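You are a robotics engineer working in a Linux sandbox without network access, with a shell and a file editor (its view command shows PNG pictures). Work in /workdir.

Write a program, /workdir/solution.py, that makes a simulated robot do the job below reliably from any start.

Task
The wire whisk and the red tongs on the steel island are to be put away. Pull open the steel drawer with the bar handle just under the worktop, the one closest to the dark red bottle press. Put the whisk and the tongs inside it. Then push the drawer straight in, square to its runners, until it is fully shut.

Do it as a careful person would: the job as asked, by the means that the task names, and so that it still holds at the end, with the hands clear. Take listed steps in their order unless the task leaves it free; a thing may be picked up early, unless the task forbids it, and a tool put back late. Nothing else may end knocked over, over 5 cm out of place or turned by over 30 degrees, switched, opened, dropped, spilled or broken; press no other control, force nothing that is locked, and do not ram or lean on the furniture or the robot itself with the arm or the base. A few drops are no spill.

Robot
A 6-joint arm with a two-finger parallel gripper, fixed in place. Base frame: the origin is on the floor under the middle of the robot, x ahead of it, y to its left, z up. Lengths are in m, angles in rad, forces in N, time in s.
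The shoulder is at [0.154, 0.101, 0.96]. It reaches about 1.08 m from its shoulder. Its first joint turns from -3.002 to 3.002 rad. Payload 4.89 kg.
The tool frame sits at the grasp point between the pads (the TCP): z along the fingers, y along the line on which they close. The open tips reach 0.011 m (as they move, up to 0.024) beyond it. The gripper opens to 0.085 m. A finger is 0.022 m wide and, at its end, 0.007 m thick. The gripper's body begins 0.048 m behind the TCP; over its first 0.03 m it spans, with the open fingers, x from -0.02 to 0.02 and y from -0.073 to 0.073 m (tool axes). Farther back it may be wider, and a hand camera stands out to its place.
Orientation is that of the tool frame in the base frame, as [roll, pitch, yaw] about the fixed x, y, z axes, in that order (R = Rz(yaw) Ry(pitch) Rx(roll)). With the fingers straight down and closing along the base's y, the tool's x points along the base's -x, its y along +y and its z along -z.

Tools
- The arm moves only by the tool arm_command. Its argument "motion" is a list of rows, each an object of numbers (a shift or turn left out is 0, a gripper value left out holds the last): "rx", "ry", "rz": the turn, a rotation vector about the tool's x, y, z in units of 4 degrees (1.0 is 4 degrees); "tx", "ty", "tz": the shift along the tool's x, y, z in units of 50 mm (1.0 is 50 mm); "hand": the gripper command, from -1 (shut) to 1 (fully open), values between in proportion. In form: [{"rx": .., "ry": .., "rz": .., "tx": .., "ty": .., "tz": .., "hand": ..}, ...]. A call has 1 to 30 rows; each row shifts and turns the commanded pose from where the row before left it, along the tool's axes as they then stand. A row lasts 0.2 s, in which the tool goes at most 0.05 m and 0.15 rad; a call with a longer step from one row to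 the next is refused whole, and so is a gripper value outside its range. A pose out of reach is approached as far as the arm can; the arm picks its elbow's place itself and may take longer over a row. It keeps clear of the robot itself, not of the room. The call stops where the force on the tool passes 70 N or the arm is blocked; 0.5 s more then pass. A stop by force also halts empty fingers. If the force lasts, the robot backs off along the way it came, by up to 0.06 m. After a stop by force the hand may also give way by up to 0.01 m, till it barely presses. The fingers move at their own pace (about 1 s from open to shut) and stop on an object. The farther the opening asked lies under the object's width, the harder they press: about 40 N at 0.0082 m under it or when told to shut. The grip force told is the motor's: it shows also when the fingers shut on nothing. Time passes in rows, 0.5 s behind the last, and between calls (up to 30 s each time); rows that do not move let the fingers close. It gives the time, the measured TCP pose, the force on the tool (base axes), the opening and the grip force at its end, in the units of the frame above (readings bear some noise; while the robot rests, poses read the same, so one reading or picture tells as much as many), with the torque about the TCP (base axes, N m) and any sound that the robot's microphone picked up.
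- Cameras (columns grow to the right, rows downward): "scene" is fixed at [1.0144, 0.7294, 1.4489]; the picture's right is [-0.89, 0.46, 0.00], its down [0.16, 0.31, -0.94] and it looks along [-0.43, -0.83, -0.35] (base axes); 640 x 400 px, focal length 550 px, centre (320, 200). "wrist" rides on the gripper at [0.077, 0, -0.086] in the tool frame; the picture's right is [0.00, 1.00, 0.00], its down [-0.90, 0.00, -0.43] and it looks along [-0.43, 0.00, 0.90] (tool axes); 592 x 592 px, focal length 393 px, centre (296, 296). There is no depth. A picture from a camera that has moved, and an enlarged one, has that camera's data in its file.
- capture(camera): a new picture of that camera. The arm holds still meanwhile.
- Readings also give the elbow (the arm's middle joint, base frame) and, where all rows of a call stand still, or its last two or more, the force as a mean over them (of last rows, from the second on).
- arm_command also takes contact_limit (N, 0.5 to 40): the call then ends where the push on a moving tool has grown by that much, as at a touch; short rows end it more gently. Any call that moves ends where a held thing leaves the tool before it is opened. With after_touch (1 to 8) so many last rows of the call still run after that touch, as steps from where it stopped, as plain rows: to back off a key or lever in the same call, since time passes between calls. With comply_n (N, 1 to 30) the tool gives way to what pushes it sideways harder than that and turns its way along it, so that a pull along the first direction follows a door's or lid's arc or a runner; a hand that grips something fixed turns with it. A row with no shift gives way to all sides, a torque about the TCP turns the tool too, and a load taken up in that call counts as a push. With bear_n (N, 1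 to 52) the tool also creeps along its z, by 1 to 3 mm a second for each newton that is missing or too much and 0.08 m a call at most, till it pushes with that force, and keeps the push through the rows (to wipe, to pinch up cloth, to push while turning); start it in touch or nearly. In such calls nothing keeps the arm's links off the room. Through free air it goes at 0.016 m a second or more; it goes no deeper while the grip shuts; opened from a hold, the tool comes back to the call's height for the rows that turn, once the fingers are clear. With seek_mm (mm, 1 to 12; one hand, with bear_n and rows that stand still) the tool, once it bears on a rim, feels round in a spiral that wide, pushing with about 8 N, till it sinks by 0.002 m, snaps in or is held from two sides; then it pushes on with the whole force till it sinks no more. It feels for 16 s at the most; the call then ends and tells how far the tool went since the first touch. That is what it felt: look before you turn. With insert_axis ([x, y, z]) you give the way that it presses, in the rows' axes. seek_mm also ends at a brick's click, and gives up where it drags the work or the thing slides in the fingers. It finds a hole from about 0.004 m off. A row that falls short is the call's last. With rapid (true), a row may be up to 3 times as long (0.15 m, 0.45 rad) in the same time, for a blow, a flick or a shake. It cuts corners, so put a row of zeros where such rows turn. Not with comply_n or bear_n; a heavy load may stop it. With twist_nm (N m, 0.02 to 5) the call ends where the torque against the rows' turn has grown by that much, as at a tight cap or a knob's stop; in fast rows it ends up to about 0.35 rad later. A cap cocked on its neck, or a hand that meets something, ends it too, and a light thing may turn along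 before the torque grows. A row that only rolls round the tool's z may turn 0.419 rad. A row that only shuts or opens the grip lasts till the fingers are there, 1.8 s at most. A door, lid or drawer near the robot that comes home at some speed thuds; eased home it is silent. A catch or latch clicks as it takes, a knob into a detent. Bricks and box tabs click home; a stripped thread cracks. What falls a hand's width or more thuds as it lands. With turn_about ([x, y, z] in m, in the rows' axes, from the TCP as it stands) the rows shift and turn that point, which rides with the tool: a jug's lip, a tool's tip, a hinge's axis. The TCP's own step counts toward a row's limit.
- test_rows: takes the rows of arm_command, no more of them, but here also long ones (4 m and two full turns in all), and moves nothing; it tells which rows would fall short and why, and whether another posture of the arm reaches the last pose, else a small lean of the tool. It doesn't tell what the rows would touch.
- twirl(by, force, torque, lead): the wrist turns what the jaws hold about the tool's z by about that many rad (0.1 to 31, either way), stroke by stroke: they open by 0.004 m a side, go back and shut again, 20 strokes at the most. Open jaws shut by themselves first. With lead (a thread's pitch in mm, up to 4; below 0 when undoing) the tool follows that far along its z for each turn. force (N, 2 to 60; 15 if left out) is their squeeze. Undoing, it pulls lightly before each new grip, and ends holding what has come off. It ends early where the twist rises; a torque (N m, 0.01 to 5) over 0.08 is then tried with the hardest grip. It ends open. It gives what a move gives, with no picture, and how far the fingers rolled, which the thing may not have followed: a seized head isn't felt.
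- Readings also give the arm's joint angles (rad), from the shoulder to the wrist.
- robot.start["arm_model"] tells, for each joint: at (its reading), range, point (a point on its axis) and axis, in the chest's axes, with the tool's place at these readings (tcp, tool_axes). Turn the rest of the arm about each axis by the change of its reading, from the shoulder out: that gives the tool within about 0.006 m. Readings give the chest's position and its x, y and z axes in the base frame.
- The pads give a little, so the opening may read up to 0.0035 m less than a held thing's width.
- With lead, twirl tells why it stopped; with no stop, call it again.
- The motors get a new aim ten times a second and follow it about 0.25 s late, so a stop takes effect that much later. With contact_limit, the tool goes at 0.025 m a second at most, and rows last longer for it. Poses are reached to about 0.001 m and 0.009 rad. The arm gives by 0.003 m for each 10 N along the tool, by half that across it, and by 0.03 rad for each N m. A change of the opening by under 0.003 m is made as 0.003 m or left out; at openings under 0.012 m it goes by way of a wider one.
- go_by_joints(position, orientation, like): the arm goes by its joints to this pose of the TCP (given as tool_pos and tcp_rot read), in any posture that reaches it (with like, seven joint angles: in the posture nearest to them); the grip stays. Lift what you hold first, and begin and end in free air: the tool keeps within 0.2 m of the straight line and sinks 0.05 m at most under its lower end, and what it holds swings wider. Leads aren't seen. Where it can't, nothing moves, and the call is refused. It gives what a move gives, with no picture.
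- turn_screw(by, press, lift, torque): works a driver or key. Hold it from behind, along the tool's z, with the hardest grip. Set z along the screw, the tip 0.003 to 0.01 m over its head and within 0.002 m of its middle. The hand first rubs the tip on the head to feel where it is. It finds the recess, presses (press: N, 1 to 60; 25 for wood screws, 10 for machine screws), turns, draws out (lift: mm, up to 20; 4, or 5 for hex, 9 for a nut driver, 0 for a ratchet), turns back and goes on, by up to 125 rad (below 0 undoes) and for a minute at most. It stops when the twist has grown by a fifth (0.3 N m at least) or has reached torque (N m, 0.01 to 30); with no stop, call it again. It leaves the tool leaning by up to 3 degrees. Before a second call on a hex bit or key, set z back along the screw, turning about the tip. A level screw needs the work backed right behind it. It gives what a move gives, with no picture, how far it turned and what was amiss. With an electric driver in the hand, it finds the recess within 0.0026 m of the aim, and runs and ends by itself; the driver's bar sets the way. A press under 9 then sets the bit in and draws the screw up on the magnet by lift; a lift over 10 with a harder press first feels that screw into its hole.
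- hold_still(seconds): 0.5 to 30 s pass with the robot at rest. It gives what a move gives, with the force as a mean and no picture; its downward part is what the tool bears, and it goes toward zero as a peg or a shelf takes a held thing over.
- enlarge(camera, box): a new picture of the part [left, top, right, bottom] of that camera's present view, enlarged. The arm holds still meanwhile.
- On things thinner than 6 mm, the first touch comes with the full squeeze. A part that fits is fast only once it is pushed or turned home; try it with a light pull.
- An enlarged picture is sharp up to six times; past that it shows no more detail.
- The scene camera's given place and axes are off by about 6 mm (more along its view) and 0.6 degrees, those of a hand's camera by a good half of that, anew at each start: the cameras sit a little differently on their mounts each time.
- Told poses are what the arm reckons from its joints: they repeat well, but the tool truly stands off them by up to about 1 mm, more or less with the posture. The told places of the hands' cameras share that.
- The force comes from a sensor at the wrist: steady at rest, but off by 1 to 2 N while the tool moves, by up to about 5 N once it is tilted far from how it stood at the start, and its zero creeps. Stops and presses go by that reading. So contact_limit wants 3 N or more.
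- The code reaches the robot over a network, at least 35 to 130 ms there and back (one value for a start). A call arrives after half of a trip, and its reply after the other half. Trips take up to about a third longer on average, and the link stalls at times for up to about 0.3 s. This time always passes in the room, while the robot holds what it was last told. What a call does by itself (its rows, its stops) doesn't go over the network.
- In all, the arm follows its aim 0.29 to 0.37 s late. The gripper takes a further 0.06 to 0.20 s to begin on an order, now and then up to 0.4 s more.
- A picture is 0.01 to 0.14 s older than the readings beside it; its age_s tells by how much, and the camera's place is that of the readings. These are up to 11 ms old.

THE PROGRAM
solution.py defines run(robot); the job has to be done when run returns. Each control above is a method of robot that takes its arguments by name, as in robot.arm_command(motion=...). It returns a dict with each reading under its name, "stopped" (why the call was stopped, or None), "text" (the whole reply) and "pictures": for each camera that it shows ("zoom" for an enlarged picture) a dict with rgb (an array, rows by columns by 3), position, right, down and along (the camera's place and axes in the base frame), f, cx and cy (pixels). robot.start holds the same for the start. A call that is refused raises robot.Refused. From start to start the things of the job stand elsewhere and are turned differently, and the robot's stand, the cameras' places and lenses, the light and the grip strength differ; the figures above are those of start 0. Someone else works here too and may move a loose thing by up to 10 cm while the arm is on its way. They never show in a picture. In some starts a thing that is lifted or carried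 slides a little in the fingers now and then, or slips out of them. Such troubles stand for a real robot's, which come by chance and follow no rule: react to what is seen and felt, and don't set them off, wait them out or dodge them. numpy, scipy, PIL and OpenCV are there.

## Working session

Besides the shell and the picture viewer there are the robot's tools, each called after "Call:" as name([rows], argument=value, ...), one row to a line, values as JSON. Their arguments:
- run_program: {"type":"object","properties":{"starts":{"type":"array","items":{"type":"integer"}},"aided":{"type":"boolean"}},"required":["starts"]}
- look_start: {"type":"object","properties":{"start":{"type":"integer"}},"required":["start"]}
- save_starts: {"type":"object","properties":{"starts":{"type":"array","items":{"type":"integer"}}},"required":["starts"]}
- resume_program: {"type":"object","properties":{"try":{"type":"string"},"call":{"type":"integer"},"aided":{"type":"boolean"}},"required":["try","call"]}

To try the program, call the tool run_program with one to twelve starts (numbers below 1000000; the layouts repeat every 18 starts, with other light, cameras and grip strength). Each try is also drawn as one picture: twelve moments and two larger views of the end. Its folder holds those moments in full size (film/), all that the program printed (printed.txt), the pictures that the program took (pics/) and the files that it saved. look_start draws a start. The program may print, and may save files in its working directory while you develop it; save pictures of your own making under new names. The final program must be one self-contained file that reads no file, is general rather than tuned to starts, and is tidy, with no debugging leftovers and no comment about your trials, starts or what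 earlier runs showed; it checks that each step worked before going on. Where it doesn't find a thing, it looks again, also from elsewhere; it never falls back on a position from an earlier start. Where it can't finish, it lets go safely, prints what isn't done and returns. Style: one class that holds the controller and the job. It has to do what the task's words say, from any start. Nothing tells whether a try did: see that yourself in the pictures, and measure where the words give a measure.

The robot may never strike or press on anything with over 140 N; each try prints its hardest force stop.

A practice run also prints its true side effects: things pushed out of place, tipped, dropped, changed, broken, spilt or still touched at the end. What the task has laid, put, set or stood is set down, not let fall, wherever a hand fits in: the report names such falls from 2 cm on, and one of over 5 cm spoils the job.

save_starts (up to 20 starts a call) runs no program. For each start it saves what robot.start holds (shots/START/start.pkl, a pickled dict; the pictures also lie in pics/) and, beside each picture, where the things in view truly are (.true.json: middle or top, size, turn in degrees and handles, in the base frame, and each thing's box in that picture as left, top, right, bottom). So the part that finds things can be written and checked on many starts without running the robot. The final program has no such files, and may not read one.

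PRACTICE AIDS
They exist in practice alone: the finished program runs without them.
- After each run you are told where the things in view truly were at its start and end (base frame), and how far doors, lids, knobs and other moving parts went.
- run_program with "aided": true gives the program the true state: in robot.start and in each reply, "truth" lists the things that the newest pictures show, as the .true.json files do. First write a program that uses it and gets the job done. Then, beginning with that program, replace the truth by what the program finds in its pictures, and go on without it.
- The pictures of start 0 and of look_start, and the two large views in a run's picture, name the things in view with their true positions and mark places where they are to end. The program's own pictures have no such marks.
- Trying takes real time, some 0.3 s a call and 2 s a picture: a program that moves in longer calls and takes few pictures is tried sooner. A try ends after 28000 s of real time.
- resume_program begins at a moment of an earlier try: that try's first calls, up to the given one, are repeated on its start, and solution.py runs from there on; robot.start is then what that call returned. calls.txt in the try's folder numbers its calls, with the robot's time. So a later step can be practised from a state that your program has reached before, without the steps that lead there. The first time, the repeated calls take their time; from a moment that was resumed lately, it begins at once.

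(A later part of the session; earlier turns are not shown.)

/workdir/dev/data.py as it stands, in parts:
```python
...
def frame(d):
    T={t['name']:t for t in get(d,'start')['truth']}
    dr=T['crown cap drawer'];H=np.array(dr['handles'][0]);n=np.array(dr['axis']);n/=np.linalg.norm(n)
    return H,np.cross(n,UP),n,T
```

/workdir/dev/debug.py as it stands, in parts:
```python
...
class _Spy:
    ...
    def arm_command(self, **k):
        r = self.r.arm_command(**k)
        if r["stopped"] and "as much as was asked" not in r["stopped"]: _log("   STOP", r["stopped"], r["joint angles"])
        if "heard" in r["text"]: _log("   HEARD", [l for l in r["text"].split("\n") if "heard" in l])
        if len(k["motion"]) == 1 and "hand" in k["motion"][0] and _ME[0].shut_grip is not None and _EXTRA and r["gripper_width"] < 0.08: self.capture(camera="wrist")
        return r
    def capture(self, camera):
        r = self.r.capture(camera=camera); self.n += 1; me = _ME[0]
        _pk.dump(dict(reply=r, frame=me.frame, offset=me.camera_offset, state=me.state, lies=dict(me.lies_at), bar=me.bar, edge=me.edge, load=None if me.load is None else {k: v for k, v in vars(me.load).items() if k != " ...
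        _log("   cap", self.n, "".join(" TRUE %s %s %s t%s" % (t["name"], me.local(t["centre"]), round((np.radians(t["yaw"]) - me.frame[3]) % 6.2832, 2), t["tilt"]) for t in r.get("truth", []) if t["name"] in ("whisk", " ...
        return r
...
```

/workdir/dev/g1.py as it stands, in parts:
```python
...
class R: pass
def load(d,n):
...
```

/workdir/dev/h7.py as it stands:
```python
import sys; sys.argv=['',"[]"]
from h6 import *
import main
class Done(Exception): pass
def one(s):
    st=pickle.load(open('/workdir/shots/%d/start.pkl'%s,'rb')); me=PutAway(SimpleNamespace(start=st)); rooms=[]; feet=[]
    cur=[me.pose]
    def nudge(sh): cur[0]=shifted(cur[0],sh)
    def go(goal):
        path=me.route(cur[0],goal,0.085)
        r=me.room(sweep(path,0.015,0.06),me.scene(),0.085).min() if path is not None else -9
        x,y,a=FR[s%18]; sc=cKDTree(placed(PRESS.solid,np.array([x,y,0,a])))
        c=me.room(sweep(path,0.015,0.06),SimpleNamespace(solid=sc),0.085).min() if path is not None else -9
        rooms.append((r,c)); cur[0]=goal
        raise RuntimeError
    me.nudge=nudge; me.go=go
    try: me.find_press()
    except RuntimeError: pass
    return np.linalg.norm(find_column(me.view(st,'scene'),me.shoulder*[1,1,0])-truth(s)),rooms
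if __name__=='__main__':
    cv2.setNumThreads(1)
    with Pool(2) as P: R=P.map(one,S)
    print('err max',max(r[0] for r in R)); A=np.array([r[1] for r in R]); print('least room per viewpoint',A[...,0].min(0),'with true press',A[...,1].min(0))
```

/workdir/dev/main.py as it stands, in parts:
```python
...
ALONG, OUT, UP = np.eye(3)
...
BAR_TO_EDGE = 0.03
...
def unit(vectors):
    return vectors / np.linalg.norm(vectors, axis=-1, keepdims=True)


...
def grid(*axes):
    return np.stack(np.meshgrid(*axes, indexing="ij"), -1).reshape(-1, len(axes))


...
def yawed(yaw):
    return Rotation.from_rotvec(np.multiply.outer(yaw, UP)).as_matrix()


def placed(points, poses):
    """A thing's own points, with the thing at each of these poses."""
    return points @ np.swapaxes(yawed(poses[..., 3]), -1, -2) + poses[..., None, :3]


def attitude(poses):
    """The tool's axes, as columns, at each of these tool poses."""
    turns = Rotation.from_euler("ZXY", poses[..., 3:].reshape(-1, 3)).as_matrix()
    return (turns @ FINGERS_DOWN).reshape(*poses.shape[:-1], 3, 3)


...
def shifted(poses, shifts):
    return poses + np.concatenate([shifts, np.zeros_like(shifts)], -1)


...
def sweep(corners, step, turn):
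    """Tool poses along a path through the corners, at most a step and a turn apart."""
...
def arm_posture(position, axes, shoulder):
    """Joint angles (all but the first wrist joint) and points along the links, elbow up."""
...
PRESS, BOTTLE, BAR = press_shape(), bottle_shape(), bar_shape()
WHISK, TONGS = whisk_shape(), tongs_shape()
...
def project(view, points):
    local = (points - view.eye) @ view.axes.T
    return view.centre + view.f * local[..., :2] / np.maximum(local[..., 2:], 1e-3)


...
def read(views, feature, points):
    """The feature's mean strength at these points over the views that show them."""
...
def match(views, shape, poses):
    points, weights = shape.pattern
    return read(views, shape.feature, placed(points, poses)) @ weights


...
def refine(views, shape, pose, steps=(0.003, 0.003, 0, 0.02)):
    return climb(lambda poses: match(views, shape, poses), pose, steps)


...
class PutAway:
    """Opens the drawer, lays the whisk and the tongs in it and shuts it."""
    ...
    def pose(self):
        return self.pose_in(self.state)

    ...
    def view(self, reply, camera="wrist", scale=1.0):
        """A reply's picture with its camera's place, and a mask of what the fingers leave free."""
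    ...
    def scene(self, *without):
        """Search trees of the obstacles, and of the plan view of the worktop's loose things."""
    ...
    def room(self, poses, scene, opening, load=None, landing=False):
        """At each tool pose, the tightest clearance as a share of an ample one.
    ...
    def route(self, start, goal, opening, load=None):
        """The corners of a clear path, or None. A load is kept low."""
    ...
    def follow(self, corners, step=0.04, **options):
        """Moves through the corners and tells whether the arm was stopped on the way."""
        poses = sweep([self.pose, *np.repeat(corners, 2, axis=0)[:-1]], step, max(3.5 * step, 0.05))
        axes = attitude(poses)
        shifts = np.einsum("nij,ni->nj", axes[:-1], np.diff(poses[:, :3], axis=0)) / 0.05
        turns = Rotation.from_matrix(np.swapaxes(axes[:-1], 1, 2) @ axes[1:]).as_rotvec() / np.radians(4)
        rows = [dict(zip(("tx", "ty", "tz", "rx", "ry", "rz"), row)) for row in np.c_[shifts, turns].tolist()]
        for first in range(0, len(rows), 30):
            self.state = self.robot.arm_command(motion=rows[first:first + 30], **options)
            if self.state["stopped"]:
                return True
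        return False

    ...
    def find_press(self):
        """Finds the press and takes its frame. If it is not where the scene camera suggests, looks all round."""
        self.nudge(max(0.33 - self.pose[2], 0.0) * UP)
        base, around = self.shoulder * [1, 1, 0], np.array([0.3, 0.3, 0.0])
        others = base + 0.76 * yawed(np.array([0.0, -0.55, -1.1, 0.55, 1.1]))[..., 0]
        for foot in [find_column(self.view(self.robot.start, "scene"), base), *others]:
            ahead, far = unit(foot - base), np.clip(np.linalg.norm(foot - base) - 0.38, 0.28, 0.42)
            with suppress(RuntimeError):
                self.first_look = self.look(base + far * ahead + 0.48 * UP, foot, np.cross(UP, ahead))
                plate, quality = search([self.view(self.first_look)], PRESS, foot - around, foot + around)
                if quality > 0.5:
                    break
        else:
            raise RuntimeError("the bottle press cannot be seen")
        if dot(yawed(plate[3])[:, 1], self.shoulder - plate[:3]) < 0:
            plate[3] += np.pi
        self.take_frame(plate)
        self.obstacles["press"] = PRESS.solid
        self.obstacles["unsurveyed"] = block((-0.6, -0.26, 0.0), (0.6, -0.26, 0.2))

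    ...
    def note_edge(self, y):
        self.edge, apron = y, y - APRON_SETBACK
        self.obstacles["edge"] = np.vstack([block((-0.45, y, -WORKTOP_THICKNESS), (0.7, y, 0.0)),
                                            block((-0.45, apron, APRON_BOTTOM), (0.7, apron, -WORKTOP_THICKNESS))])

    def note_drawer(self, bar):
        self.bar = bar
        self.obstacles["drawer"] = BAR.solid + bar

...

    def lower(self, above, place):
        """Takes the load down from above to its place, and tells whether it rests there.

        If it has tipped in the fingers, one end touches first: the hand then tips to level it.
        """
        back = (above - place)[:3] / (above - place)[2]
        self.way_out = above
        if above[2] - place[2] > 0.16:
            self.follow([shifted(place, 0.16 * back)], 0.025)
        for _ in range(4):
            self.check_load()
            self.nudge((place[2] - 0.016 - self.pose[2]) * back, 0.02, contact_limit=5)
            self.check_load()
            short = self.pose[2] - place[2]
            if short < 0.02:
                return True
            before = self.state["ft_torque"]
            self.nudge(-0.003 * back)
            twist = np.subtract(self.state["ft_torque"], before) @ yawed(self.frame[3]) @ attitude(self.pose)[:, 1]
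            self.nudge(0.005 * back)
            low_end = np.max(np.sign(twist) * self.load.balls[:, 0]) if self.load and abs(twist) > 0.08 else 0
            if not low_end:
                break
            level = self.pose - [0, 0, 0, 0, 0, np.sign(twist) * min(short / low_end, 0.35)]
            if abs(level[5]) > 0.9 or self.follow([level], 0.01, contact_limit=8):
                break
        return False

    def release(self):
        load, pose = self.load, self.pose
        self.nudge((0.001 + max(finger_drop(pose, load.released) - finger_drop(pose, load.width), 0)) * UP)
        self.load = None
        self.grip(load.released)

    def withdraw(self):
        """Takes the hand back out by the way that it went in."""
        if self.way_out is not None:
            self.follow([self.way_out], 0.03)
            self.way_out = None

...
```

View /workdir/pics/s1.png

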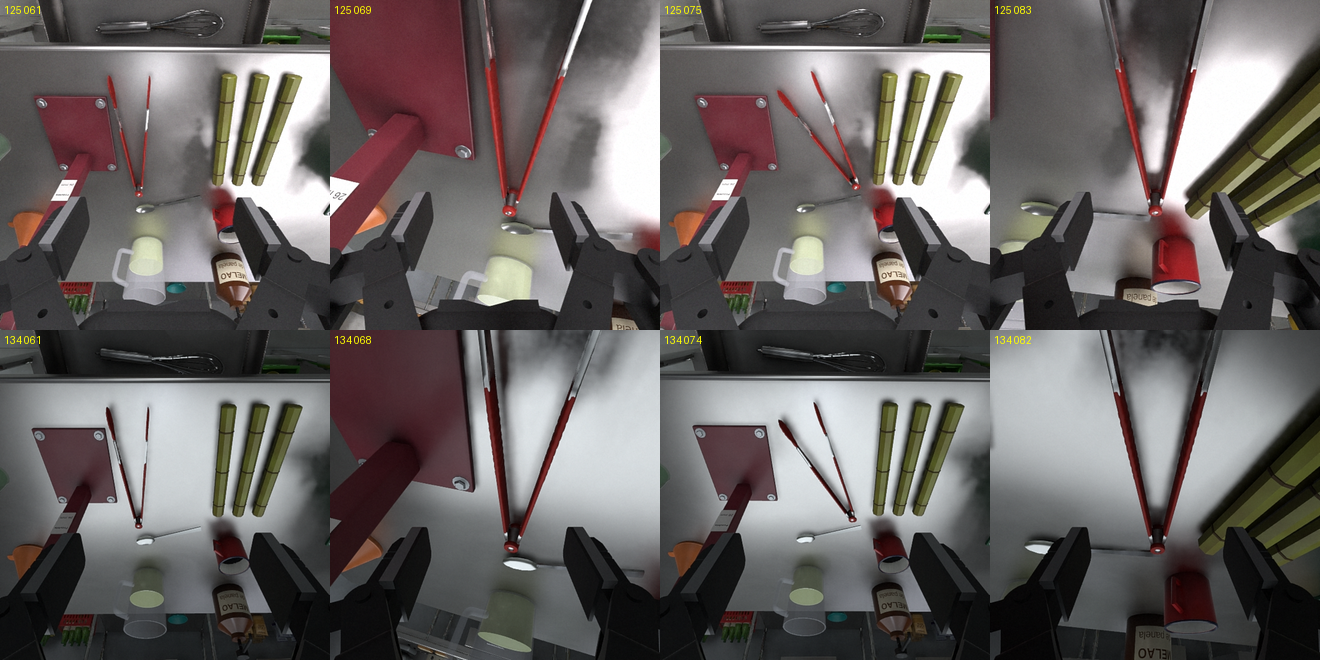

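```bash
cd /workdir/dev && cat > h8.py <<'EOF'
import sys; sys.argv=['',"[]"]
from h6 import *
def one(s):
    st=pickle.load(open('/workdir/shots/%d/start.pkl'%s,'rb')); me=PutAway(SimpleNamespace(start=st)); out=[]
    cur=[me.pose]
    def nudge(sh): cur[0]=shifted(cur[0],sh)
    def go(goal):
        path=me.route(cur[0],goal,0.085); P=sweep(path,0.015,0.06); r=me.room(P,me.scene(),0.085); i=r.argmin()
        if r[i]<0.4: out.append((s,len(out),i,len(P),r[i],P[i],arm_posture(P[i:i+1,:3],attitude(P[i:i+1]),me.shoulder)[0][0]))
        cur[0]=goal
        raise KeyError
    me.nudge=nudge; me.go=go
    try: me.find_press()
    except KeyError: pass
    return out
if __name__=='__main__':
    cv2.setNumThreads(1)
    with Pool(2) as P: R=P.map(one,S)
    for r in R:
        for x in r: print(*x)
EOF
python3 h8.py; cd ..; sed -n '55,95p' runs/025_start130/calls.txt | tr '\n' ';' | sed 's/arm_command/a/g; s/capture/C/g'
```

```text
1 0 40 41 0.09536398365259546 [ 0.48 -0.11  0.35  2.88  0.    0.23] [-0.62 -0.28  1.6   1.49 -0.34]
6 0 18 19 0.2696535651836976 [ 0.3  -0.38  0.35  2.13 -0.    0.22] [-1.35 -0.25  1.58  1.49 -0.33]
7 0 8 9 -0.047645884216017675 [ 0.45 -0.15  0.35  2.78  0.    0.21] [-0.74 -0.31  1.62  1.5  -0.37]
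8 0 25 26 0.34910071090555245 [ 0.46 -0.22  0.35  2.65 -0.    0.22] [-0.83 -0.23  1.57  1.5  -0.33]
9 0 34 35 -0.01166693297502075 [ 0.48 -0.05  0.34  3.03 -0.    0.18] [-0.48 -0.3   1.62  1.51 -0.36]
12 0 10 11 -0.09365471930524172 [ 0.47 -0.11  0.35  2.89  0.    0.22] [-0.63 -0.32  1.63  1.49 -0.37]
14 0 36 37 -0.05349605913342409 [ 0.47 -0.12  0.35  2.86  0.    0.22] [-0.65 -0.31  1.62  1.5  -0.36]
15 0 34 35 0.09021739800905398 [ 0.42  0.25  0.35  3.76 -0.    0.23] [ 0.26 -0.28  1.6   1.49 -0.35]
16 0 12 13 0.2972414475179566 [ 0.5  -0.11  0.35  2.88 -0.    0.23] [-0.6  -0.24  1.57  1.49 -0.33]
19 0 8 9 0.385777966419005 [ 0.49 -0.18  0.35  2.74 -0.    0.23] [-0.73 -0.22  1.56  1.5  -0.33]
20 0 0 23 -0.22631748502892 [ 0.06 -0.45  0.33  3.14 -0.    0.  ] [-1.86 -0.12  1.46  1.57 -1.87]
25 0 14 15 -0.055074115475171326 [ 0.46 -0.15  0.35  2.79 -0.    0.21] [-0.72 -0.31  1.62  1.49 -0.36]
26 0 18 19 -0.0315733764962528 [ 0.45 -0.15  0.35  2.78 -0.    0.19] [-0.73 -0.31  1.62  1.5  -0.36]
27 0 10 11 -0.04843375589593607 [ 0.47 -0.06  0.35  3.    0.    0.19] [-0.5  -0.31  1.62  1.5  -0.36]
28 0 8 9 0.1625864654624612 [ 0.48 -0.14  0.35  2.82 -0.    0.23] [-0.68 -0.27  1.59  1.49 -0.35]
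30 0 13 14 0.10847528977699528 [ 0.48 -0.13  0.35  2.84  0.    0.23] [-0.66 -0.28  1.6   1.49 -0.35]
32 0 20 21 -0.0705034072752217 [ 0.45 -0.16  0.35  2.75  0.    0.23] [-0.75 -0.31  1.63  1.49 -0.36]
33 0 17 18 0.07280502159748625 [0.41 0.26 0.35 3.78 0.   0.22] [ 0.28 -0.29  1.61  1.49 -0.36]
34 0 6 7 0.04974739595118599 [ 0.48 -0.1   0.35  2.91 -0.    0.23] [-0.59 -0.29  1.61  1.49 -0.35]
45 0 35 36 0.18723647334277393 [ 0.5  -0.08  0.35  2.95 -0.    0.22] [-0.54 -0.26  1.59  1.49 -0.34]
63 0 9 10 -0.07698024726548652 [ 0.48 -0.06  0.35  3.01  0.    0.22] [-0.5  -0.32  1.62  1.49 -0.36]
202 0 0 21 -0.05428978778889126 [ 0.08 -0.47  0.33  3.14 -0.    0.  ] [-1.82 -0.08  1.42  1.57 -1.82]
205 0 8 9 0.023994668406093766 [ 0.46 -0.1   0.34  2.91 -0.    0.14] [-0.6  -0.3   1.61  1.52 -0.36]
206 0 33 34 0.0031992007871012307 [ 0.45 -0.18  0.35  2.71 -0.    0.23] [-0.8  -0.3   1.61  1.49 -0.35]
207 0 38 39 0.19909584199857666 [ 0.5  -0.09  0.35  2.93  0.    0.23] [-0.56 -0.26  1.59  1.5  -0.34]
208 0 28 29 -0.05541850197453291 [ 0.45 -0.15  0.35  2.77 -0.    0.21] [-0.73 -0.31  1.62  1.49 -0.36]
210 0 18 19 0.13163764627748348 [ 0.49 -0.1   0.35  2.9  -0.    0.23] [-0.59 -0.27  1.6   1.49 -0.34]
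212 0 30 31 -0.05105695481416289 [ 0.47 -0.1   0.35  2.91  0.    0.19] [-0.6  -0.31  1.62  1.5  -0.36]
213 0 37 38 0.05175443584725381 [ 0.43  0.23  0.35  3.69 -0.    0.23] [ 0.19 -0.29  1.61  1.49 -0.35]
214 0 7 8 0.35776040597929243 [ 0.5  -0.15  0.35  2.81 -0.    0.22] [-0.66 -0.23  1.57  1.5  -0.33]
216 0 0 21 0.18329796053798558 [ 0.15 -0.45  0.33  3.14  0.    0.  ] [-1.66 -0.1   1.44  1.57 -1.67]
217 0 23 24 -0.016679624792972636 [ 0.47 -0.12  0.35  2.85  0.    0.22] [-0.66 -0.3   1.62  1.49 -0.35]
218 0 0 22 0.22361921976755433 [ 0.31 -0.3   0.33  3.14  0.    0.  ] [-1.22 -0.26  1.57  1.57 -1.23]
223 0 22 23 -0.05597313451429692 [ 0.46 -0.15  0.35  2.79  0.    0.22] [-0.72 -0.31  1.62  1.49 -0.36]
224 0 39 40 -0.06646403982359106 [ 0.46 -0.15  0.35  2.78 -0.    0.22] [-0.74 -0.31  1.62  1.49 -0.36]
225 0 46 47 0.12023885902620629 [ 0.49 -0.11  0.35  2.88  0.    0.23] [-0.62 -0.28  1.6   1.49 -0.34]
226 0 29 30 0.08125109900147837 [ 0.47 -0.16  0.35  2.78  0.    0.22] [-0.72 -0.28  1.6   1.49 -0.35]
228 0 8 9 0.05479251104223759 [ 0.47 -0.15  0.35  2.78  0.    0.23] [-0.72 -0.29  1.61  1.49 -0.35]
230 0 8 9 -0.02767739808143793 [ 0.45 -0.15  0.35  2.77  0.    0.2 ] [-0.74 -0.31  1.62  1.5  -0.36]
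231 0 12 13 -0.09053552127083975 [0.4  0.26 0.35 3.79 0.   0.22] [ 0.28 -0.32  1.63  1.49 -0.36]
233 0 7 8 0.07842542371664069 [ 0.48 -0.12  0.35  2.85 -0.    0.23] [-0.65 -0.28  1.6   1.49 -0.35]
235 0 14 15 0.15518960981916574 [ 0.48 -0.14  0.35  2.82  0.    0.22] [-0.68 -0.27  1.59  1.5  -0.35]
236 0 0 21 0.1540079435143149 [ 0.36 -0.24  0.33  3.14  0.    0.  ] [-1.03 -0.27  1.58  1.57 -1.03]
237 0 0 23 0.17760092131529542 [0.43 0.13 0.33 3.14 0.   0.  ] [-0.01 -0.26  1.57  1.57 -0.01]
239 0 0 19 0.23748447044331378 [ 0.45  0.09  0.33  3.14 -0.    0.  ] [-0.13 -0.25  1.55  1.57 -0.13]
241 0 12 13 0.2676396353726415 [ 0.44 -0.24  0.35  2.57  0.    0.23] [-0.91 -0.25  1.58  1.5  -0.33]
243 0 35 36 -0.020897478454539598 [ 0.48 -0.02  0.34  3.1   0.    0.17] [-0.41 -0.3   1.62  1.51 -0.36]
244 0 24 25 -0.04855884384717818 [ 0.47 -0.12  0.35  2.87 -0.    0.2 ] [-0.65 -0.31  1.62  1.5  -0.36]
246 0 10 11 0.10234001943104143 [ 0.48 -0.13  0.35  2.84 -0.    0.22] [-0.65 -0.28  1.6   1.49 -0.35]
248 0 28 29 -0.015123000295522715 [ 0.46 -0.16  0.35  2.77  0.    0.23] [-0.74 -0.3   1.62  1.49 -0.36]
249 0 35 36 -0.007367713266042963 [0.39 0.25 0.34 3.8  0.   0.17] [ 0.29 -0.3   1.61  1.51 -0.36]
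250 0 0 26 -0.4387901346092929 [0.33 0.2  0.34 3.14 0.   0.  ] [ 0.24 -0.39  1.63  1.57  0.24]
252 0 0 22 0.1948377553523261 [ 0.15 -0.45  0.33  3.14  0.    0.  ] [-1.66 -0.1   1.44  1.57 -1.67]
254 0 0 22 0.002535872293604284 [ 0.1  -0.46  0.33  3.14 -0.    0.  ] [-1.79 -0.08  1.43  1.57 -1.79]
257 0 0 36 0.0964372026109242 [ 0.36  0.24  0.33  3.14 -0.    0.  ] [ 0.33 -0.28  1.58  1.57  0.33]
258 0 18 19 0.14317310096421926 [ 0.29 -0.38  0.35  2.13 -0.    0.22] [-1.37 -0.27  1.6   1.49 -0.34]
259 0 8 9 -0.0657892432228574 [ 0.45 -0.15  0.35  2.77 -0.    0.21] [-0.74 -0.31  1.62  1.49 -0.36]
55 123.5 s C;56 126.3 s a;57 127.7 s a;58 132.2 s a;59 133.9 s a;60 136.9 s a;61 137.8 s a;62 138.7 s a;63 140.5 s a;64 145.0 s a;65 147.9 s a;66 148.9 s a;67 150.8 s a;68 151.9 s a;69 154.1 s a;70 155.4 s a;71 155.5 s C;72 157.5 s a;73 157.6 s C;74 163.2 s a;75 165.3 s a;76 166.2 s a;77 166.3 s C;78 170.2 s a;79 170.3 s C;80 172.5 s a;81 173.8 s a;82 178.6 s a;83 180.1 s a;84 187.5 s a;85 188.4 s a;86 190.1 s a;87 192.6 s a;88 195.8 s a;89 197.1 s a;90 197.2 s C;91 198.6 s a;92 198.8 s C;93 203.0 s a;94 204.5 s a;95 205.6 s a;
```

```bash
cd /workdir && python3 - <<'EOF'
p='/workdir/dev/main.py'
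s=open(p).read()
def rep(a,b):
    global s
    assert s.count(a)==1,(a,s.count(a))
    s=s.replace(a,b)
rep('''            ahead, far = unit(foot - base), np.clip(np.linalg.norm(foot - base) - 0.38, 0.28, 0.42)
''','''            ahead = unit(foot - base)
''')
rep('base + far * ahead','base + 0.38 * ahead')
open(p,'w').write(s)
EOF
cd dev; python3 h8.py | awk '$3>0' | head -5; python3 h7.py; cd ..; cat dev/main.py dev/debug.py > solution.py
```

```text
err max 0.1340016295027706
least room per viewpoint [-0.44  0.5   0.73  0.51  0.51  0.54] with true press [-0.44  0.63  0.73  0.73  0.73  0.73]
```

Call:
run_program(starts=[128,130], aided=true)

```text
start 128: the program ran to its end; ended at 189 s after 80 calls; force stops 0; side effects: none; picture: runs/030_start128/film.png
truly, at the start (base frame, m): crown cap drawer middle [0.55, -0.648, 0.736], slid to 0.0 (shut 0.0, open 0.32); whisk middle [0.59, -0.652, 0.927], turned 81.0 degrees; tongs middle [0.496, -0.675, 0.915], turned 90.0 degrees
truly, at the end (base frame, m): crown cap drawer middle [0.55, -0.648, 0.736], slid to -0.0 (shut 0.0, open 0.32); tongs middle [0.563, -0.715, 0.714], turned 0.0 degrees
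truly, parts that move: crown cap drawer slides from 0 (shut) to 320 (open) mm: 0 at the start, 0 to 320 on the way, -0 at the end; capper lever turns from 100 (shut) to -4 (open) degrees: 100 at the start, 100 to 100 on the way, 100 at the end
Done: the whisk and the tongs are in the drawer, and it is shut.

start 130: the program ran to its end; ended at 218 s after 91 calls; force stops 0; side effects: none; picture: runs/030_start130/film.png
truly, at the start (base frame, m): crown cap drawer middle [0.55, -0.598, 0.736], slid to 0.0 (shut 0.0, open 0.32); whisk middle [0.6, -0.6, 0.927], turned 90.0 degrees; tongs middle [0.484, -0.564, 0.915], turned 90.0 degrees
truly, at the end (base frame, m): crown cap drawer middle [0.55, -0.598, 0.736], slid to 0.0 (shut 0.0, open 0.32); tongs middle [0.563, -0.671, 0.714], turned 2.0 degrees
truly, parts that move: crown cap drawer slides from 0 (shut) to 320 (open) mm: 0 at the start, 0 to 320 on the way, 0 at the end; capper lever turns from 100 (shut) to -4 (open) degrees: 100 at the start, 100 to 100 on the way, 100 at the end
Trouble: the fingers met something on their way down to the whisk.
Done: the whisk and the tongs are in the drawer, and it is shut.
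```

```bash
cd /workdir && cp dev/main.py solution.py; grep -E "search maroon" runs/026_start1*/log.txt; sed -n '/put_down () /,$p' runs/026_start130/log.txt | sed -n '5,26p' | cut -c1-230
```

```text
grep: runs/026_start1*/log.txt: No such file or directory
sed: can't read runs/026_start130/log.txt: No such file or directory
```

```bash
cd /workdir && cat > solution.py <<'EOF'
def run(robot):
    def show(r): print({k: r[k] for k in ("tool_pos", "tcp_rot", "force", "ft_torque", "gripper_width")}, r.get("stopped"))
    show(robot.start)
    r = robot.capture(camera="wrist"); print([t for t in r.get("truth", []) if t["name"] in ("tongs", "whisk")])
    robot.capture(camera="scene")
    show(robot.hold_still(seconds=0.5))
    show(robot.arm_command(motion=[{"tz": 0.06}]))
    show(robot.arm_command(motion=[{"tz": -0.1}]))
EOF
grep -E "RAISED|TRUE|plan|contact" runs/030_start130/log.txt | sed -n '8,16p' | cut -c1-240
```

```text
   cap 6  TRUE whisk [0.198 0.015 0.026] 1.57 t0 TRUE tongs [0.082 0.051 0.014] 1.57 t0
   cap 7  TRUE whisk [0.198 0.015 0.026] 1.57 t0 TRUE tongs [0.082 0.051 0.014] 1.57 t0
   cap 8  TRUE whisk [0.198 0.015 0.026] 1.57 t0 TRUE tongs [0.082 0.051 0.014] 1.57 t0
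55 plan () -> [ 0.2   -0.028  0.028  4.718  0.    -0.489] origin [-0.033  0.     0.015] open 0.044 place [ 0.114  0.185 -0.168  3.142  0.611 -0.489] cpu 4.1
   cap 9  TRUE whisk [0.198 0.015 0.026] 1.57 t0 TRUE tongs [0.082 0.051 0.014] 1.57 t0
 74 follow {'contact_limit': 5} goal [ 0.2   -0.028  0.028  4.718  0.    -0.489] at [ 0.201 -0.028  0.045  4.719 -0.001 -0.485] w 0.0449 F [0.7, 1.6, 0.2] stopped in row 4: the force on the tool changed by as much as was aske 
   cap 10  TRUE whisk [0.181 0.04  0.026] 1.6 t0 TRUE tongs [0.082 0.051 0.014] 1.57 t0
   cap 11  TRUE whisk [0.181 0.04  0.026] 1.6 t0 TRUE tongs [0.082 0.051 0.014] 1.57 t0
84 plan () -> [ 0.19  -0.009  0.032  1.612  0.262  0.244] origin [0.032 0.    0.025] open 0.044 place [ 0.111  0.183 -0.169  0.    -0.611  0.244] cpu 4.8
```

Call:
resume_program(try="025_start130", call=60, aided=true)

```text
start 130: the program ran to its end; ended at 140 s after 5 calls; force stops 0; side effects: tongs is still touched; tongs/arm is still touched; picture: runs/031_start130/film.png
truly, at the start (base frame, m): crown cap drawer middle [0.55, -0.598, 0.736], slid to 0.0 (shut 0.0, open 0.32); whisk middle [0.6, -0.6, 0.927], turned 90.0 degrees; tongs middle [0.484, -0.564, 0.915], turned 90.0 degrees
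truly, at the end (base frame, m): crown cap drawer middle [0.55, -0.28, 0.736], slid to 0.318 (shut 0.0, open 0.32); whisk middle [0.557, -0.45, 0.726], turned 0.0 degrees; island drawer3 top [0.55, -0.367, 0.699], turned -180.0 degrees; tongs middle [0.557, -0.368, 0.804], turned -10.0 degrees; spare crown cap middle [0.565, -0.301, 0.701], turned 90.0 degrees; spare crown cap middle [0.491, -0.302, 0.701], turned 90.0 degrees; spare crown cap middle [0.632, -0.3, 0.701], turned 90.0 degrees; spare crown cap middle [0.572, -0.254, 0.701], turned 90.0 degrees; spare crown cap middle [0.435, -0.314, 0.701], turned 90.0 degrees; spare crown cap middle [0.507, -0.242, 0.701], turned 90.0 degrees; spare crown cap middle [0.612, -0.241, 0.701], turned 90.0 degrees; spare crown cap middle [0.443, -0.237, 0.701], turned 90.0 degrees; sugar cane length middle [0.685, -0.609, 0.912], turned -176.0 degrees; sugar cane length middle [0.735, -0.61, 0.912], turned -178.0 degrees; sugar cane length middle [0.785, -0.61, 0.912], turned -180.0 degrees; crown cap middle [0.22, -0.52, 0.902], turned 90.0 degrees
truly, parts that move: crown cap drawer slides from 0 (shut) to 320 (open) mm: 0 at the start, 0 to 320 on the way, 318 at the end; capper lever turns from 100 (shut) to -4 (open) degrees: 100 at the start, 100 to 100 on the way, 100 at the end
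{'tool_pos': [0.5487, -0.3652, 0.8383], 'tcp_rot': [3.136, 0.25, -0.001], 'force': [-0.1, 1.3, -1.4], 'ft_torque': [-0.19, 0.05, 0.05], 'gripper_width': 0.0124} stopped in row 3: the force on the tool changed by as much as was asked; the commanded pose now lies on the row's line, as far along as the tool got
[{'name': 'whisk', 'centre': [0.557, -0.45, 0.726], 'size': [0.289, 0.056, 0.053], 'yaw': 0.0, 'tilt': 0, 'foot_top_z': [0.699, 0.752], 'handles': [[0.477, -0.452, 0.713]]}, {'name': 'tongs', 'centre': [0.556, -0.367, 0.802], 'size': [0.269, 0.045, 0.03], 'yaw': -10.0, 'tilt': 41, 'foot_top_z': [0.702, 0.902], 'handles': [[0.531, -0.378, 0.824]]}]
{'tool_pos': [0.5486, -0.3654, 0.8386], 'tcp_rot': [3.136, 0.25, -0.001], 'force': [-0.1, 1.4, -1.3], 'ft_torque': [-0.2, 0.05, 0.06], 'gripper_width': 0.0124} None
{'tool_pos': [0.548, -0.3663, 0.836], 'tcp_rot': [3.136, 0.248, -0.002], 'force': [0.0, 2.0, -0.5], 'ft_torque': [-0.29, 0.02, 0.09], 'gripper_width': 0.0124} None
{'tool_pos': [0.5495, -0.3656, 0.8406], 'tcp_rot': [3.138, 0.25, -0.002], 'force': [0.3, 1.3, -1.0], 'ft_torque': [-0.17, 0.09, 0.03], 'gripper_width': 0.0124} None
```

```bash
cd /workdir && cp dev/main.py solution.py; d=$(ls -d runs/* | tail -1); echo $d; ls $d/pics | tail -6
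```

```text
runs/031_start130
080_wrist.json
080_wrist.png
081_scene.json
081_scene.png
```

```bash
cd /workdir && python3 - <<'EOF'
from PIL import Image
a=Image.open('runs/031_start130/pics/080_wrist.png').convert('RGB').resize((400,400)); b=Image.open('runs/031_start130/pics/081_scene.png').convert('RGB')
im=Image.new('RGB',(1040,400)); im.paste(a,(0,0)); im.paste(b,(400,0)); im.save('pics/s1.png')
EOF
```

```text
(no output)
```

View /workdir/pics/s1.png

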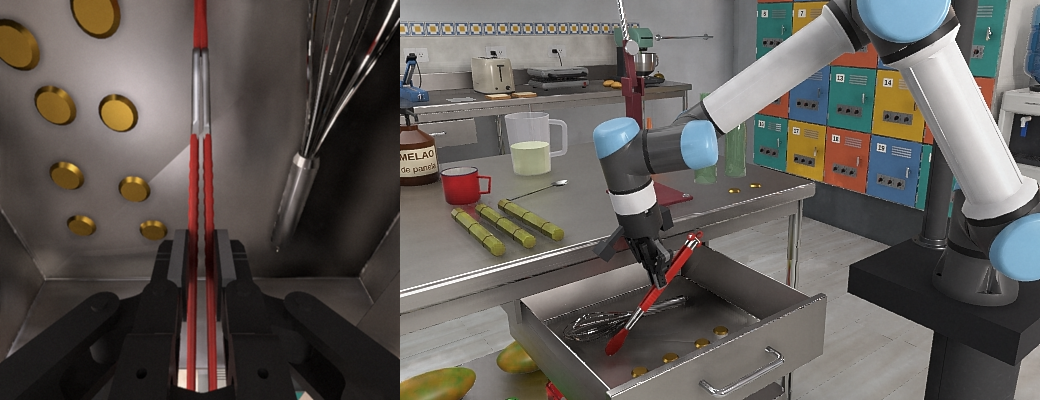

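```bash
cd /workdir && python3 - <<'EOF'
p='/workdir/dev/main.py'
s=open(p).read()
def rep(a,b):
    global s
    assert s.count(a)==1,(a,s.count(a))
    s=s.replace(a,b)
rep('''            before = self.state["ft_torque"]
            self.nudge(-0.003 * back)
            twist = np.subtract(self.state["ft_torque"], before) @ yawed(self.frame[3]) @ attitude(self.pose)[:, 1]
            self.nudge(0.005 * back)
            low_end = np.max(np.sign(twist) * self.load.balls[:, 0]) if self.load and abs(twist) > 0.08 else 0
            if not low_end:
                break
            level = self.pose - [0, 0, 0, 0, 0, np.sign(twist) * min(short / low_end, 0.35)]
''','''            self.nudge(-0.006 * back)
            pressed = self.twist(short)
            self.nudge(0.012 * back)
            twist = pressed - self.twist(short)
            if abs(twist) < 0.08:
                break
            low_end = np.max(np.sign(twist) * self.load.balls[:, 0])
            level = self.pose - [0, 0, 0, 0, 0, np.sign(twist) * min(short / low_end, 0.35)]
''')
rep('''    def lower(self, above, place):''','''    def twist(self, depth):
        """The torque on the tool round the fingers' closing line, taken about a point this far under it."""
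        self.state = self.robot.hold_still(seconds=0.5)
        torque = self.state["ft_torque"] + np.cross(depth * UP, self.state["force"])
        return torque @ yawed(self.frame[3]) @ attitude(self.pose)[:, 1]

    def lower(self, above, place):''')
open(p,'w').write(s)
EOF
cat dev/main.py > solution.py; cat >> solution.py <<'EOF'

def run(robot):
    np.set_printoptions(precision=3, suppress=True)
    me = PutAway(robot); me.frame = np.array([0.4, -0.614, 0.899, 0.0])
    PutAway.shoulder = np.array([0.06 - 0.4, 0.614, 0.061])
    me.note_edge(0.114); me.note_drawer(np.array([0.15, 0.462, -0.134]))
    balls = np.zeros((12, 6)); balls[:, 0] = np.linspace(-0.125, 0.14, 12) * np.sign(np.cos(me.pose[3]))
    me.load = SimpleNamespace(thing=TONGS, width=0.0125, released=0.055, balls=balls)
    place = me.pose.copy(); place[2] = -0.172; above = place.copy(); above[2] = -0.03
    tw, fo = me.twist, me.follow
    def twist(d):
        r = tw(d); print("twist %.3f" % r, me.state["force"], me.state["ft_torque"]); return r
    def follow(c, *a, **k):
        r = fo(c, *a, **k)
        if k: print(k, "goal", c[-1], "at", me.pose, r)
        return r
    me.twist, me.follow = twist, follow
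    me.nudge(0.02 * UP)
    ok = me.lower(above, place); print("lower", ok)
    print([(t["centre"], t["tilt"]) for t in robot.capture(camera="wrist")["truth"] if t["name"] == "tongs"])
    if ok: me.release(); me.withdraw()
EOF
```

```text
(no output)
```

Call:
resume_program(try="025_start130", call=60, aided=true)

```text
start 130: the program ran to its end; ended at 157 s after 12 calls; force stops 0; side effects: none; picture: runs/032_start130/film.png
truly, at the start (base frame, m): crown cap drawer middle [0.55, -0.598, 0.736], slid to 0.0 (shut 0.0, open 0.32); whisk middle [0.6, -0.6, 0.927], turned 90.0 degrees; tongs middle [0.484, -0.564, 0.915], turned 90.0 degrees
truly, at the end (base frame, m): crown cap drawer middle [0.55, -0.28, 0.736], slid to 0.3179 (shut 0.0, open 0.32); whisk middle [0.557, -0.45, 0.726], turned 0.0 degrees; island drawer3 top [0.55, -0.367, 0.699], turned -180.0 degrees; tongs middle [0.571, -0.351, 0.714], turned 0.0 degrees; spare crown cap middle [0.565, -0.301, 0.701], turned 90.0 degrees; spare crown cap middle [0.491, -0.302, 0.701], turned 90.0 degrees; spare crown cap middle [0.632, -0.3, 0.701], turned 90.0 degrees; spare crown cap middle [0.572, -0.254, 0.701], turned 90.0 degrees; spare crown cap middle [0.435, -0.314, 0.701], turned 90.0 degrees; spare crown cap middle [0.507, -0.242, 0.701], turned 90.0 degrees; spare crown cap middle [0.612, -0.241, 0.701], turned 90.0 degrees; spare crown cap middle [0.443, -0.237, 0.701], turned 90.0 degrees; sugar cane length middle [0.685, -0.609, 0.912], turned -176.0 degrees; sugar cane length middle [0.735, -0.61, 0.912], turned -178.0 degrees; sugar cane length middle [0.785, -0.61, 0.912], turned -180.0 degrees; crown cap middle [0.22, -0.52, 0.902], turned 90.0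 degrees
truly, parts that move: crown cap drawer slides from 0 (shut) to 320 (open) mm: 0 at the start, 0 to 318 on the way, 317.9 at the end
{'contact_limit': 5} goal [ 0.149  0.248 -0.188  0.    -0.005  0.25 ] at [ 0.149  0.248 -0.065  0.    -0.005  0.25 ] True
twist 0.150 [-1.3, 1.2, 3.1] [-0.16, -0.01, 0.04]
twist -0.380 [1.3, 1.4, -1.2] [-0.17, 0.24, 0.05]
{'contact_limit': 8} goal [ 0.149  0.248 -0.059  0.001 -0.003 -0.104] at [ 0.149  0.248 -0.058 -0.    -0.004 -0.1  ] False
{'contact_limit': 5} goal [ 0.149  0.248 -0.188 -0.    -0.004 -0.1  ] at [ 0.149  0.249 -0.164  0.001 -0.002 -0.105] True
lower True
[([0.571, -0.367, 0.714], 0)]
```

```bash
cd /workdir && cp solution.py dev/probe130.py; cp dev/main.py solution.py
```

```text
(no output)
```

```bash
cd /workdir && (cat dev/main.py dev/debug.py; cat <<'EOF'

def find_column(view, base):
    return base + 1.05 * yawed(np.array(-1.5 if view.eye[1] > 0.3 else 1.3))[:, 0]
EOF
) > solution.py
```

```text
(no output)
```

Call:
run_program(starts=[200,209,214], aided=true)

```text
start 200: the program ran to its end; ended at 199 s after 87 calls; force stops 0; side effects: none; picture: runs/033_start200/film.png
truly, at the start (base frame, m): crown cap drawer middle [0.55, -0.648, 0.736], slid to 0.0 (shut 0.0, open 0.32); whisk middle [0.59, -0.652, 0.927], turned 81.0 degrees; tongs middle [0.496, -0.675, 0.915], turned 90.0 degrees; crown cap middle [0.22, -0.57, 0.902], turned 90.0 degrees
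truly, at the end (base frame, m): crown cap drawer middle [0.55, -0.648, 0.736], slid to 0.0 (shut 0.0, open 0.32); tongs middle [0.566, -0.716, 0.714], turned 1.0 degrees
truly, parts that move: crown cap drawer slides from 0 (shut) to 320 (open) mm: 0 at the start, 0 to 320 on the way, 0 at the end; capper lever turns from 100 (shut) to -4 (open) degrees: 100 at the start, 100 to 100 on the way, 100 at the end
Done: the whisk and the tongs are in the drawer, and it is shut.

start 209: the program ran to its end; ended at 208 s after 89 calls; force stops 0; side effects: none; picture: runs/033_start209/film.png
truly, at the start (base frame, m): crown cap drawer middle [0.649, 0.55, 0.736], slid to 0.0 (shut 0.0, open 0.32); whisk middle [0.65, 0.6, 0.927], turned 180.0 degrees; tongs middle [0.603, 0.527, 0.912], turned 4.0 degrees; glass juice bottle middle [0.68, 0.12, 1.01], turned -90.0 degrees; glass juice bottle middle [0.68, 0.22, 1.01], turned -90.0 degrees; crown cap middle [0.57, 0.15, 0.902], turned 180.0 degrees; crown cap middle [0.57, 0.22, 0.902], turned 180.0 degrees; capper lever middle [0.746, 0.4, 1.298], turned to 100.0 degrees (shut 100.0, open -4.0)
truly, at the end (base frame, m): crown cap drawer middle [0.649, 0.55, 0.736], slid to 0.0 (shut 0.0, open 0.32); tongs middle [0.748, 0.543, 0.714], turned -84.0 degrees
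truly, parts that move: crown cap drawer slides from 0 (shut) to 320 (open) mm: 0 at the start, 0 to 320 on the way, 0 at the end; capper lever turns from 100 (shut) to -4 (open) degrees: 100 at the start, 100 to 100 on the way, 100 at the end
Done: the whisk and the tongs are in the drawer, and it is shut.

start 214: the program ran to its end; ended at 192 s after 83 calls; force stops 0; side effects: none; picture: runs/033_start214/film.png
truly, at the start (base frame, m): crown cap drawer middle [0.777, -0.07, 0.736], slid to 0.0 (shut 0.0, open 0.32); whisk middle [0.823, -0.024, 0.927], turned 137.0 degrees; island drawer3 top [0.838, -0.131, 0.699], turned -135.0 degrees; tongs middle [0.757, -0.127, 0.915], turned 135.0 degrees; glass juice bottle middle [0.566, -0.325, 1.01], turned -135.0 degrees; capper lever middle [0.739, -0.244, 1.298], turned to 100.0 degrees (shut 100.0, open -4.0); crown cap middle [0.488, -0.247, 0.902], turned 135.0 degrees; glass juice bottle middle [0.495, -0.396, 1.01], turned -135.0 degrees; crown cap middle [0.438, -0.297, 0.902], turned 135.0 degrees
truly, at the end (base frame, m): crown cap drawer middle [0.777, -0.07, 0.736], slid to -0.0 (shut 0.0, open 0.32); island drawer3 top [0.838, -0.131, 0.699], turned -135.0 degrees; tongs middle [0.836, -0.111, 0.714], turned 44.0 degrees
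truly, parts that move: crown cap drawer slides from 0 (shut) to 320 (open) mm: 0 at the start, 0 to 320 on the way, -0 at the end; capper lever turns from 100 (shut) to -4 (open) degrees: 100 at the start, 100 to 100 on the way, 100 at the end
Done: the whisk and the tongs are in the drawer, and it is shut.
```

```bash
cd /workdir && cp dev/main.py solution.py; grep -E "search maroon|refine maroon|find_press|frame|STOP" $(ls -d runs/* | tail -3 | sed 's/$/\/log.txt/') | cut -c1-170
```

```text
runs/033_start200/log.txt:    search maroon 1 [ 0.531 -0.274  0.     1.456] 0.24
runs/033_start200/log.txt:    search maroon 1 [ 0.43  -0.639  0.     0.117] 0.44
runs/033_start200/log.txt:    search maroon 1 [ 0.402 -0.666  0.     0.009] 0.78
runs/033_start200/log.txt:20 find_press () -> None cpu 3.1
runs/033_start200/log.txt:    refine maroon 3 [-0.002  0.001 -0.001  0.005] 0.83
runs/033_start200/log.txt:frame [ 0.401 -0.665  0.899  0.014]
runs/033_start209/log.txt:    search maroon 1 [0.654 0.301 0.    2.43 ] 0.15
runs/033_start209/log.txt:    search maroon 1 [ 1.002 -0.113  0.     0.282] 0.05
runs/033_start209/log.txt:    search maroon 1 [ 0.721 -0.984  0.     2.3  ] 0.08
runs/033_start209/log.txt:    search maroon 1 [0.668 0.4   0.    1.577] 0.74
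runs/033_start209/log.txt:29 find_press () -> None cpu 4.2
runs/033_start209/log.txt:    refine maroon 3 [-0.003  0.003  0.002 -0.008] 0.76
runs/033_start209/log.txt:frame [0.665 0.397 0.902 1.568]
runs/033_start214/log.txt:    search maroon 1 [ 0.685 -0.187  0.     0.79 ] 0.89
runs/033_start214/log.txt:13 find_press () -> None cpu 1.5
runs/033_start214/log.txt:    refine maroon 3 [-0.003  0.002  0.002 -0.001] 0.88
runs/033_start214/log.txt:frame [ 0.681 -0.187  0.902  0.789]
```

```bash
cd /workdir && for k in "search maroon" "refine steel" "match steel" "search whisk"; do echo -n "$k: "; cat runs/01[89]*/log.txt runs/02[123]*/log.txt runs/030*/log.txt | grep "$k" | awk '{print $NF}' | sort -n | head -8 | tr '\n' ' '; echo; done; cmp dev/main.py solution.py && awk 'length>118{print FNR": "length}' solution.py
```

```text
search maroon: 0.65 0.66 0.71 0.72 0.72 0.72 0.73 0.73 
refine steel: 0.56 0.56 0.56 0.60 0.60 0.61 0.62 0.62 
match steel: 0.69 0.78 0.78 0.78 0.79 0.79 0.80 0.80 
search whisk: 0.38 0.38 0.39 0.56 0.57 0.61 0.62 0.64 
```

```bash
cd /workdir/dev && cat > h9.py <<'EOF'
from g1 import *
from multiprocessing import Pool
ds=[d.split('/')[-1] for pat in ('018*','019*','021*','022*','030*') for d in sorted(glob.glob('/workdir/runs/'+pat))]
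def one(d):
    me,_=load(d,5); bar0=me.bar.copy(); bar0[1]=me.edge+BAR_TO_EDGE
    views=[me.view(load(d,n)[1]) for n in (1,2,3)]; front=me.view(load(d,4)[1])
    poses = grid(np.arange(-0.35, 0.35, 0.006), np.arange(0.15, 0.25, 0.02), np.arange(-0.25, -0.05, 0.005), [0.0])
    sc=match([front],BAR,poses); px=project(front,poses[:,:3]); far=np.linalg.norm(px-project(front,bar0),axis=1)>35
    out=[]
    for k in (sc.argmax(),np.where(far,sc,-9).argmax()):
        bar=poses[k]
        sight = bar + np.outer(np.arange(-0.08, 0.08, 0.003), np.r_[unit(bar[:3] - front.eye), 0])
        bar = sight[match([front, *views], BAR, sight).argmax()]
        bar, q = refine([front, *views], BAR, bar, (0.002, 0.002, 0.002, 0)); out+=[sc[k],q if k==sc.argmax() or np.linalg.norm(bar[:3]-bar0)>0.02 else 0]
    return out
if __name__=='__main__':
    cv2.setNumThreads(1)
    with Pool(2) as P: R=np.array(P.map(one,ds))
    print('true: front',np.sort(R[:,0])[:4],'all',np.sort(R[:,1])[:4]); print('false: front',np.sort(R[:,2])[-4:],'all',np.sort(R[:,3])[-4:])
EOF
python3 h9.py
```

```text
true: front [0.74 0.75 0.78 0.78] all [0.56 0.6  0.6  0.61]
false: front [0.67 0.68 0.71 0.71] all [0.49 0.52 0.52 0.56]
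```

```bash
cd /workdir/dev && cat > h10.py <<'EOF'
from g1 import *
from multiprocessing import Pool
from PIL import Image
ds=[d.split('/')[-1] for pat in ('018*','019*','021*','022*','030*') for d in sorted(glob.glob('/workdir/runs/'+pat))]
def one(d):
    me,_=load(d,5); bar0=me.bar.copy(); bar0[1]=me.edge+BAR_TO_EDGE
    r=load(d,4)[1]; front=me.view(r)
    poses = grid(np.arange(-0.35, 0.35, 0.006), np.arange(0.15, 0.25, 0.02), np.arange(-0.25, -0.05, 0.005), [0.0])
    sc=match([front],BAR,poses); px=project(front,poses[:,:3]); far=np.linalg.norm(px-project(front,bar0),axis=1)>35
    k=np.where(far,sc,-9).argmax()
    im=np.repeat((front.maps['steel']*200).astype(np.uint8)[...,None],3,2).copy(); rgb=r['pictures']['wrist']['rgb'].copy()
    P,w=BAR.pattern
    for p,ww in zip(project(front,placed(P,poses[k])),w): cv2.circle(im,tuple(np.rint(p).astype(int).tolist()),1,(0,255,0) if ww>0 else (255,0,0),-1)
    return sc.max()-sc[k],d,poses[k,:3]-bar0,np.vstack([rgb[100:420,80:510],im[100:420,80:510]])
if __name__=='__main__':
    cv2.setNumThreads(1)
    with Pool(2) as P: R=sorted(P.map(one,ds),key=lambda r:r[0])
    for r in R[:6]: print('%.2f'%r[0],*r[1:3])
    Image.fromarray(np.hstack([r[3] for r in R[:3]])).save('/workdir/pics/s1.png')
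EOF
python3 h10.py
```

```text
0.08 019_start21 [-0.11 -0.04  0.05]
0.10 018_start15 [ 0.03 -0.04  0.05]
0.10 018_start5 [ 0.03 -0.02  0.06]
0.11 022_start81 [ 0.03 -0.04  0.05]
0.14 022_start28 [ 0.03 -0.03  0.06]
0.16 030_start128 [0.01 0.02 0.08]
```

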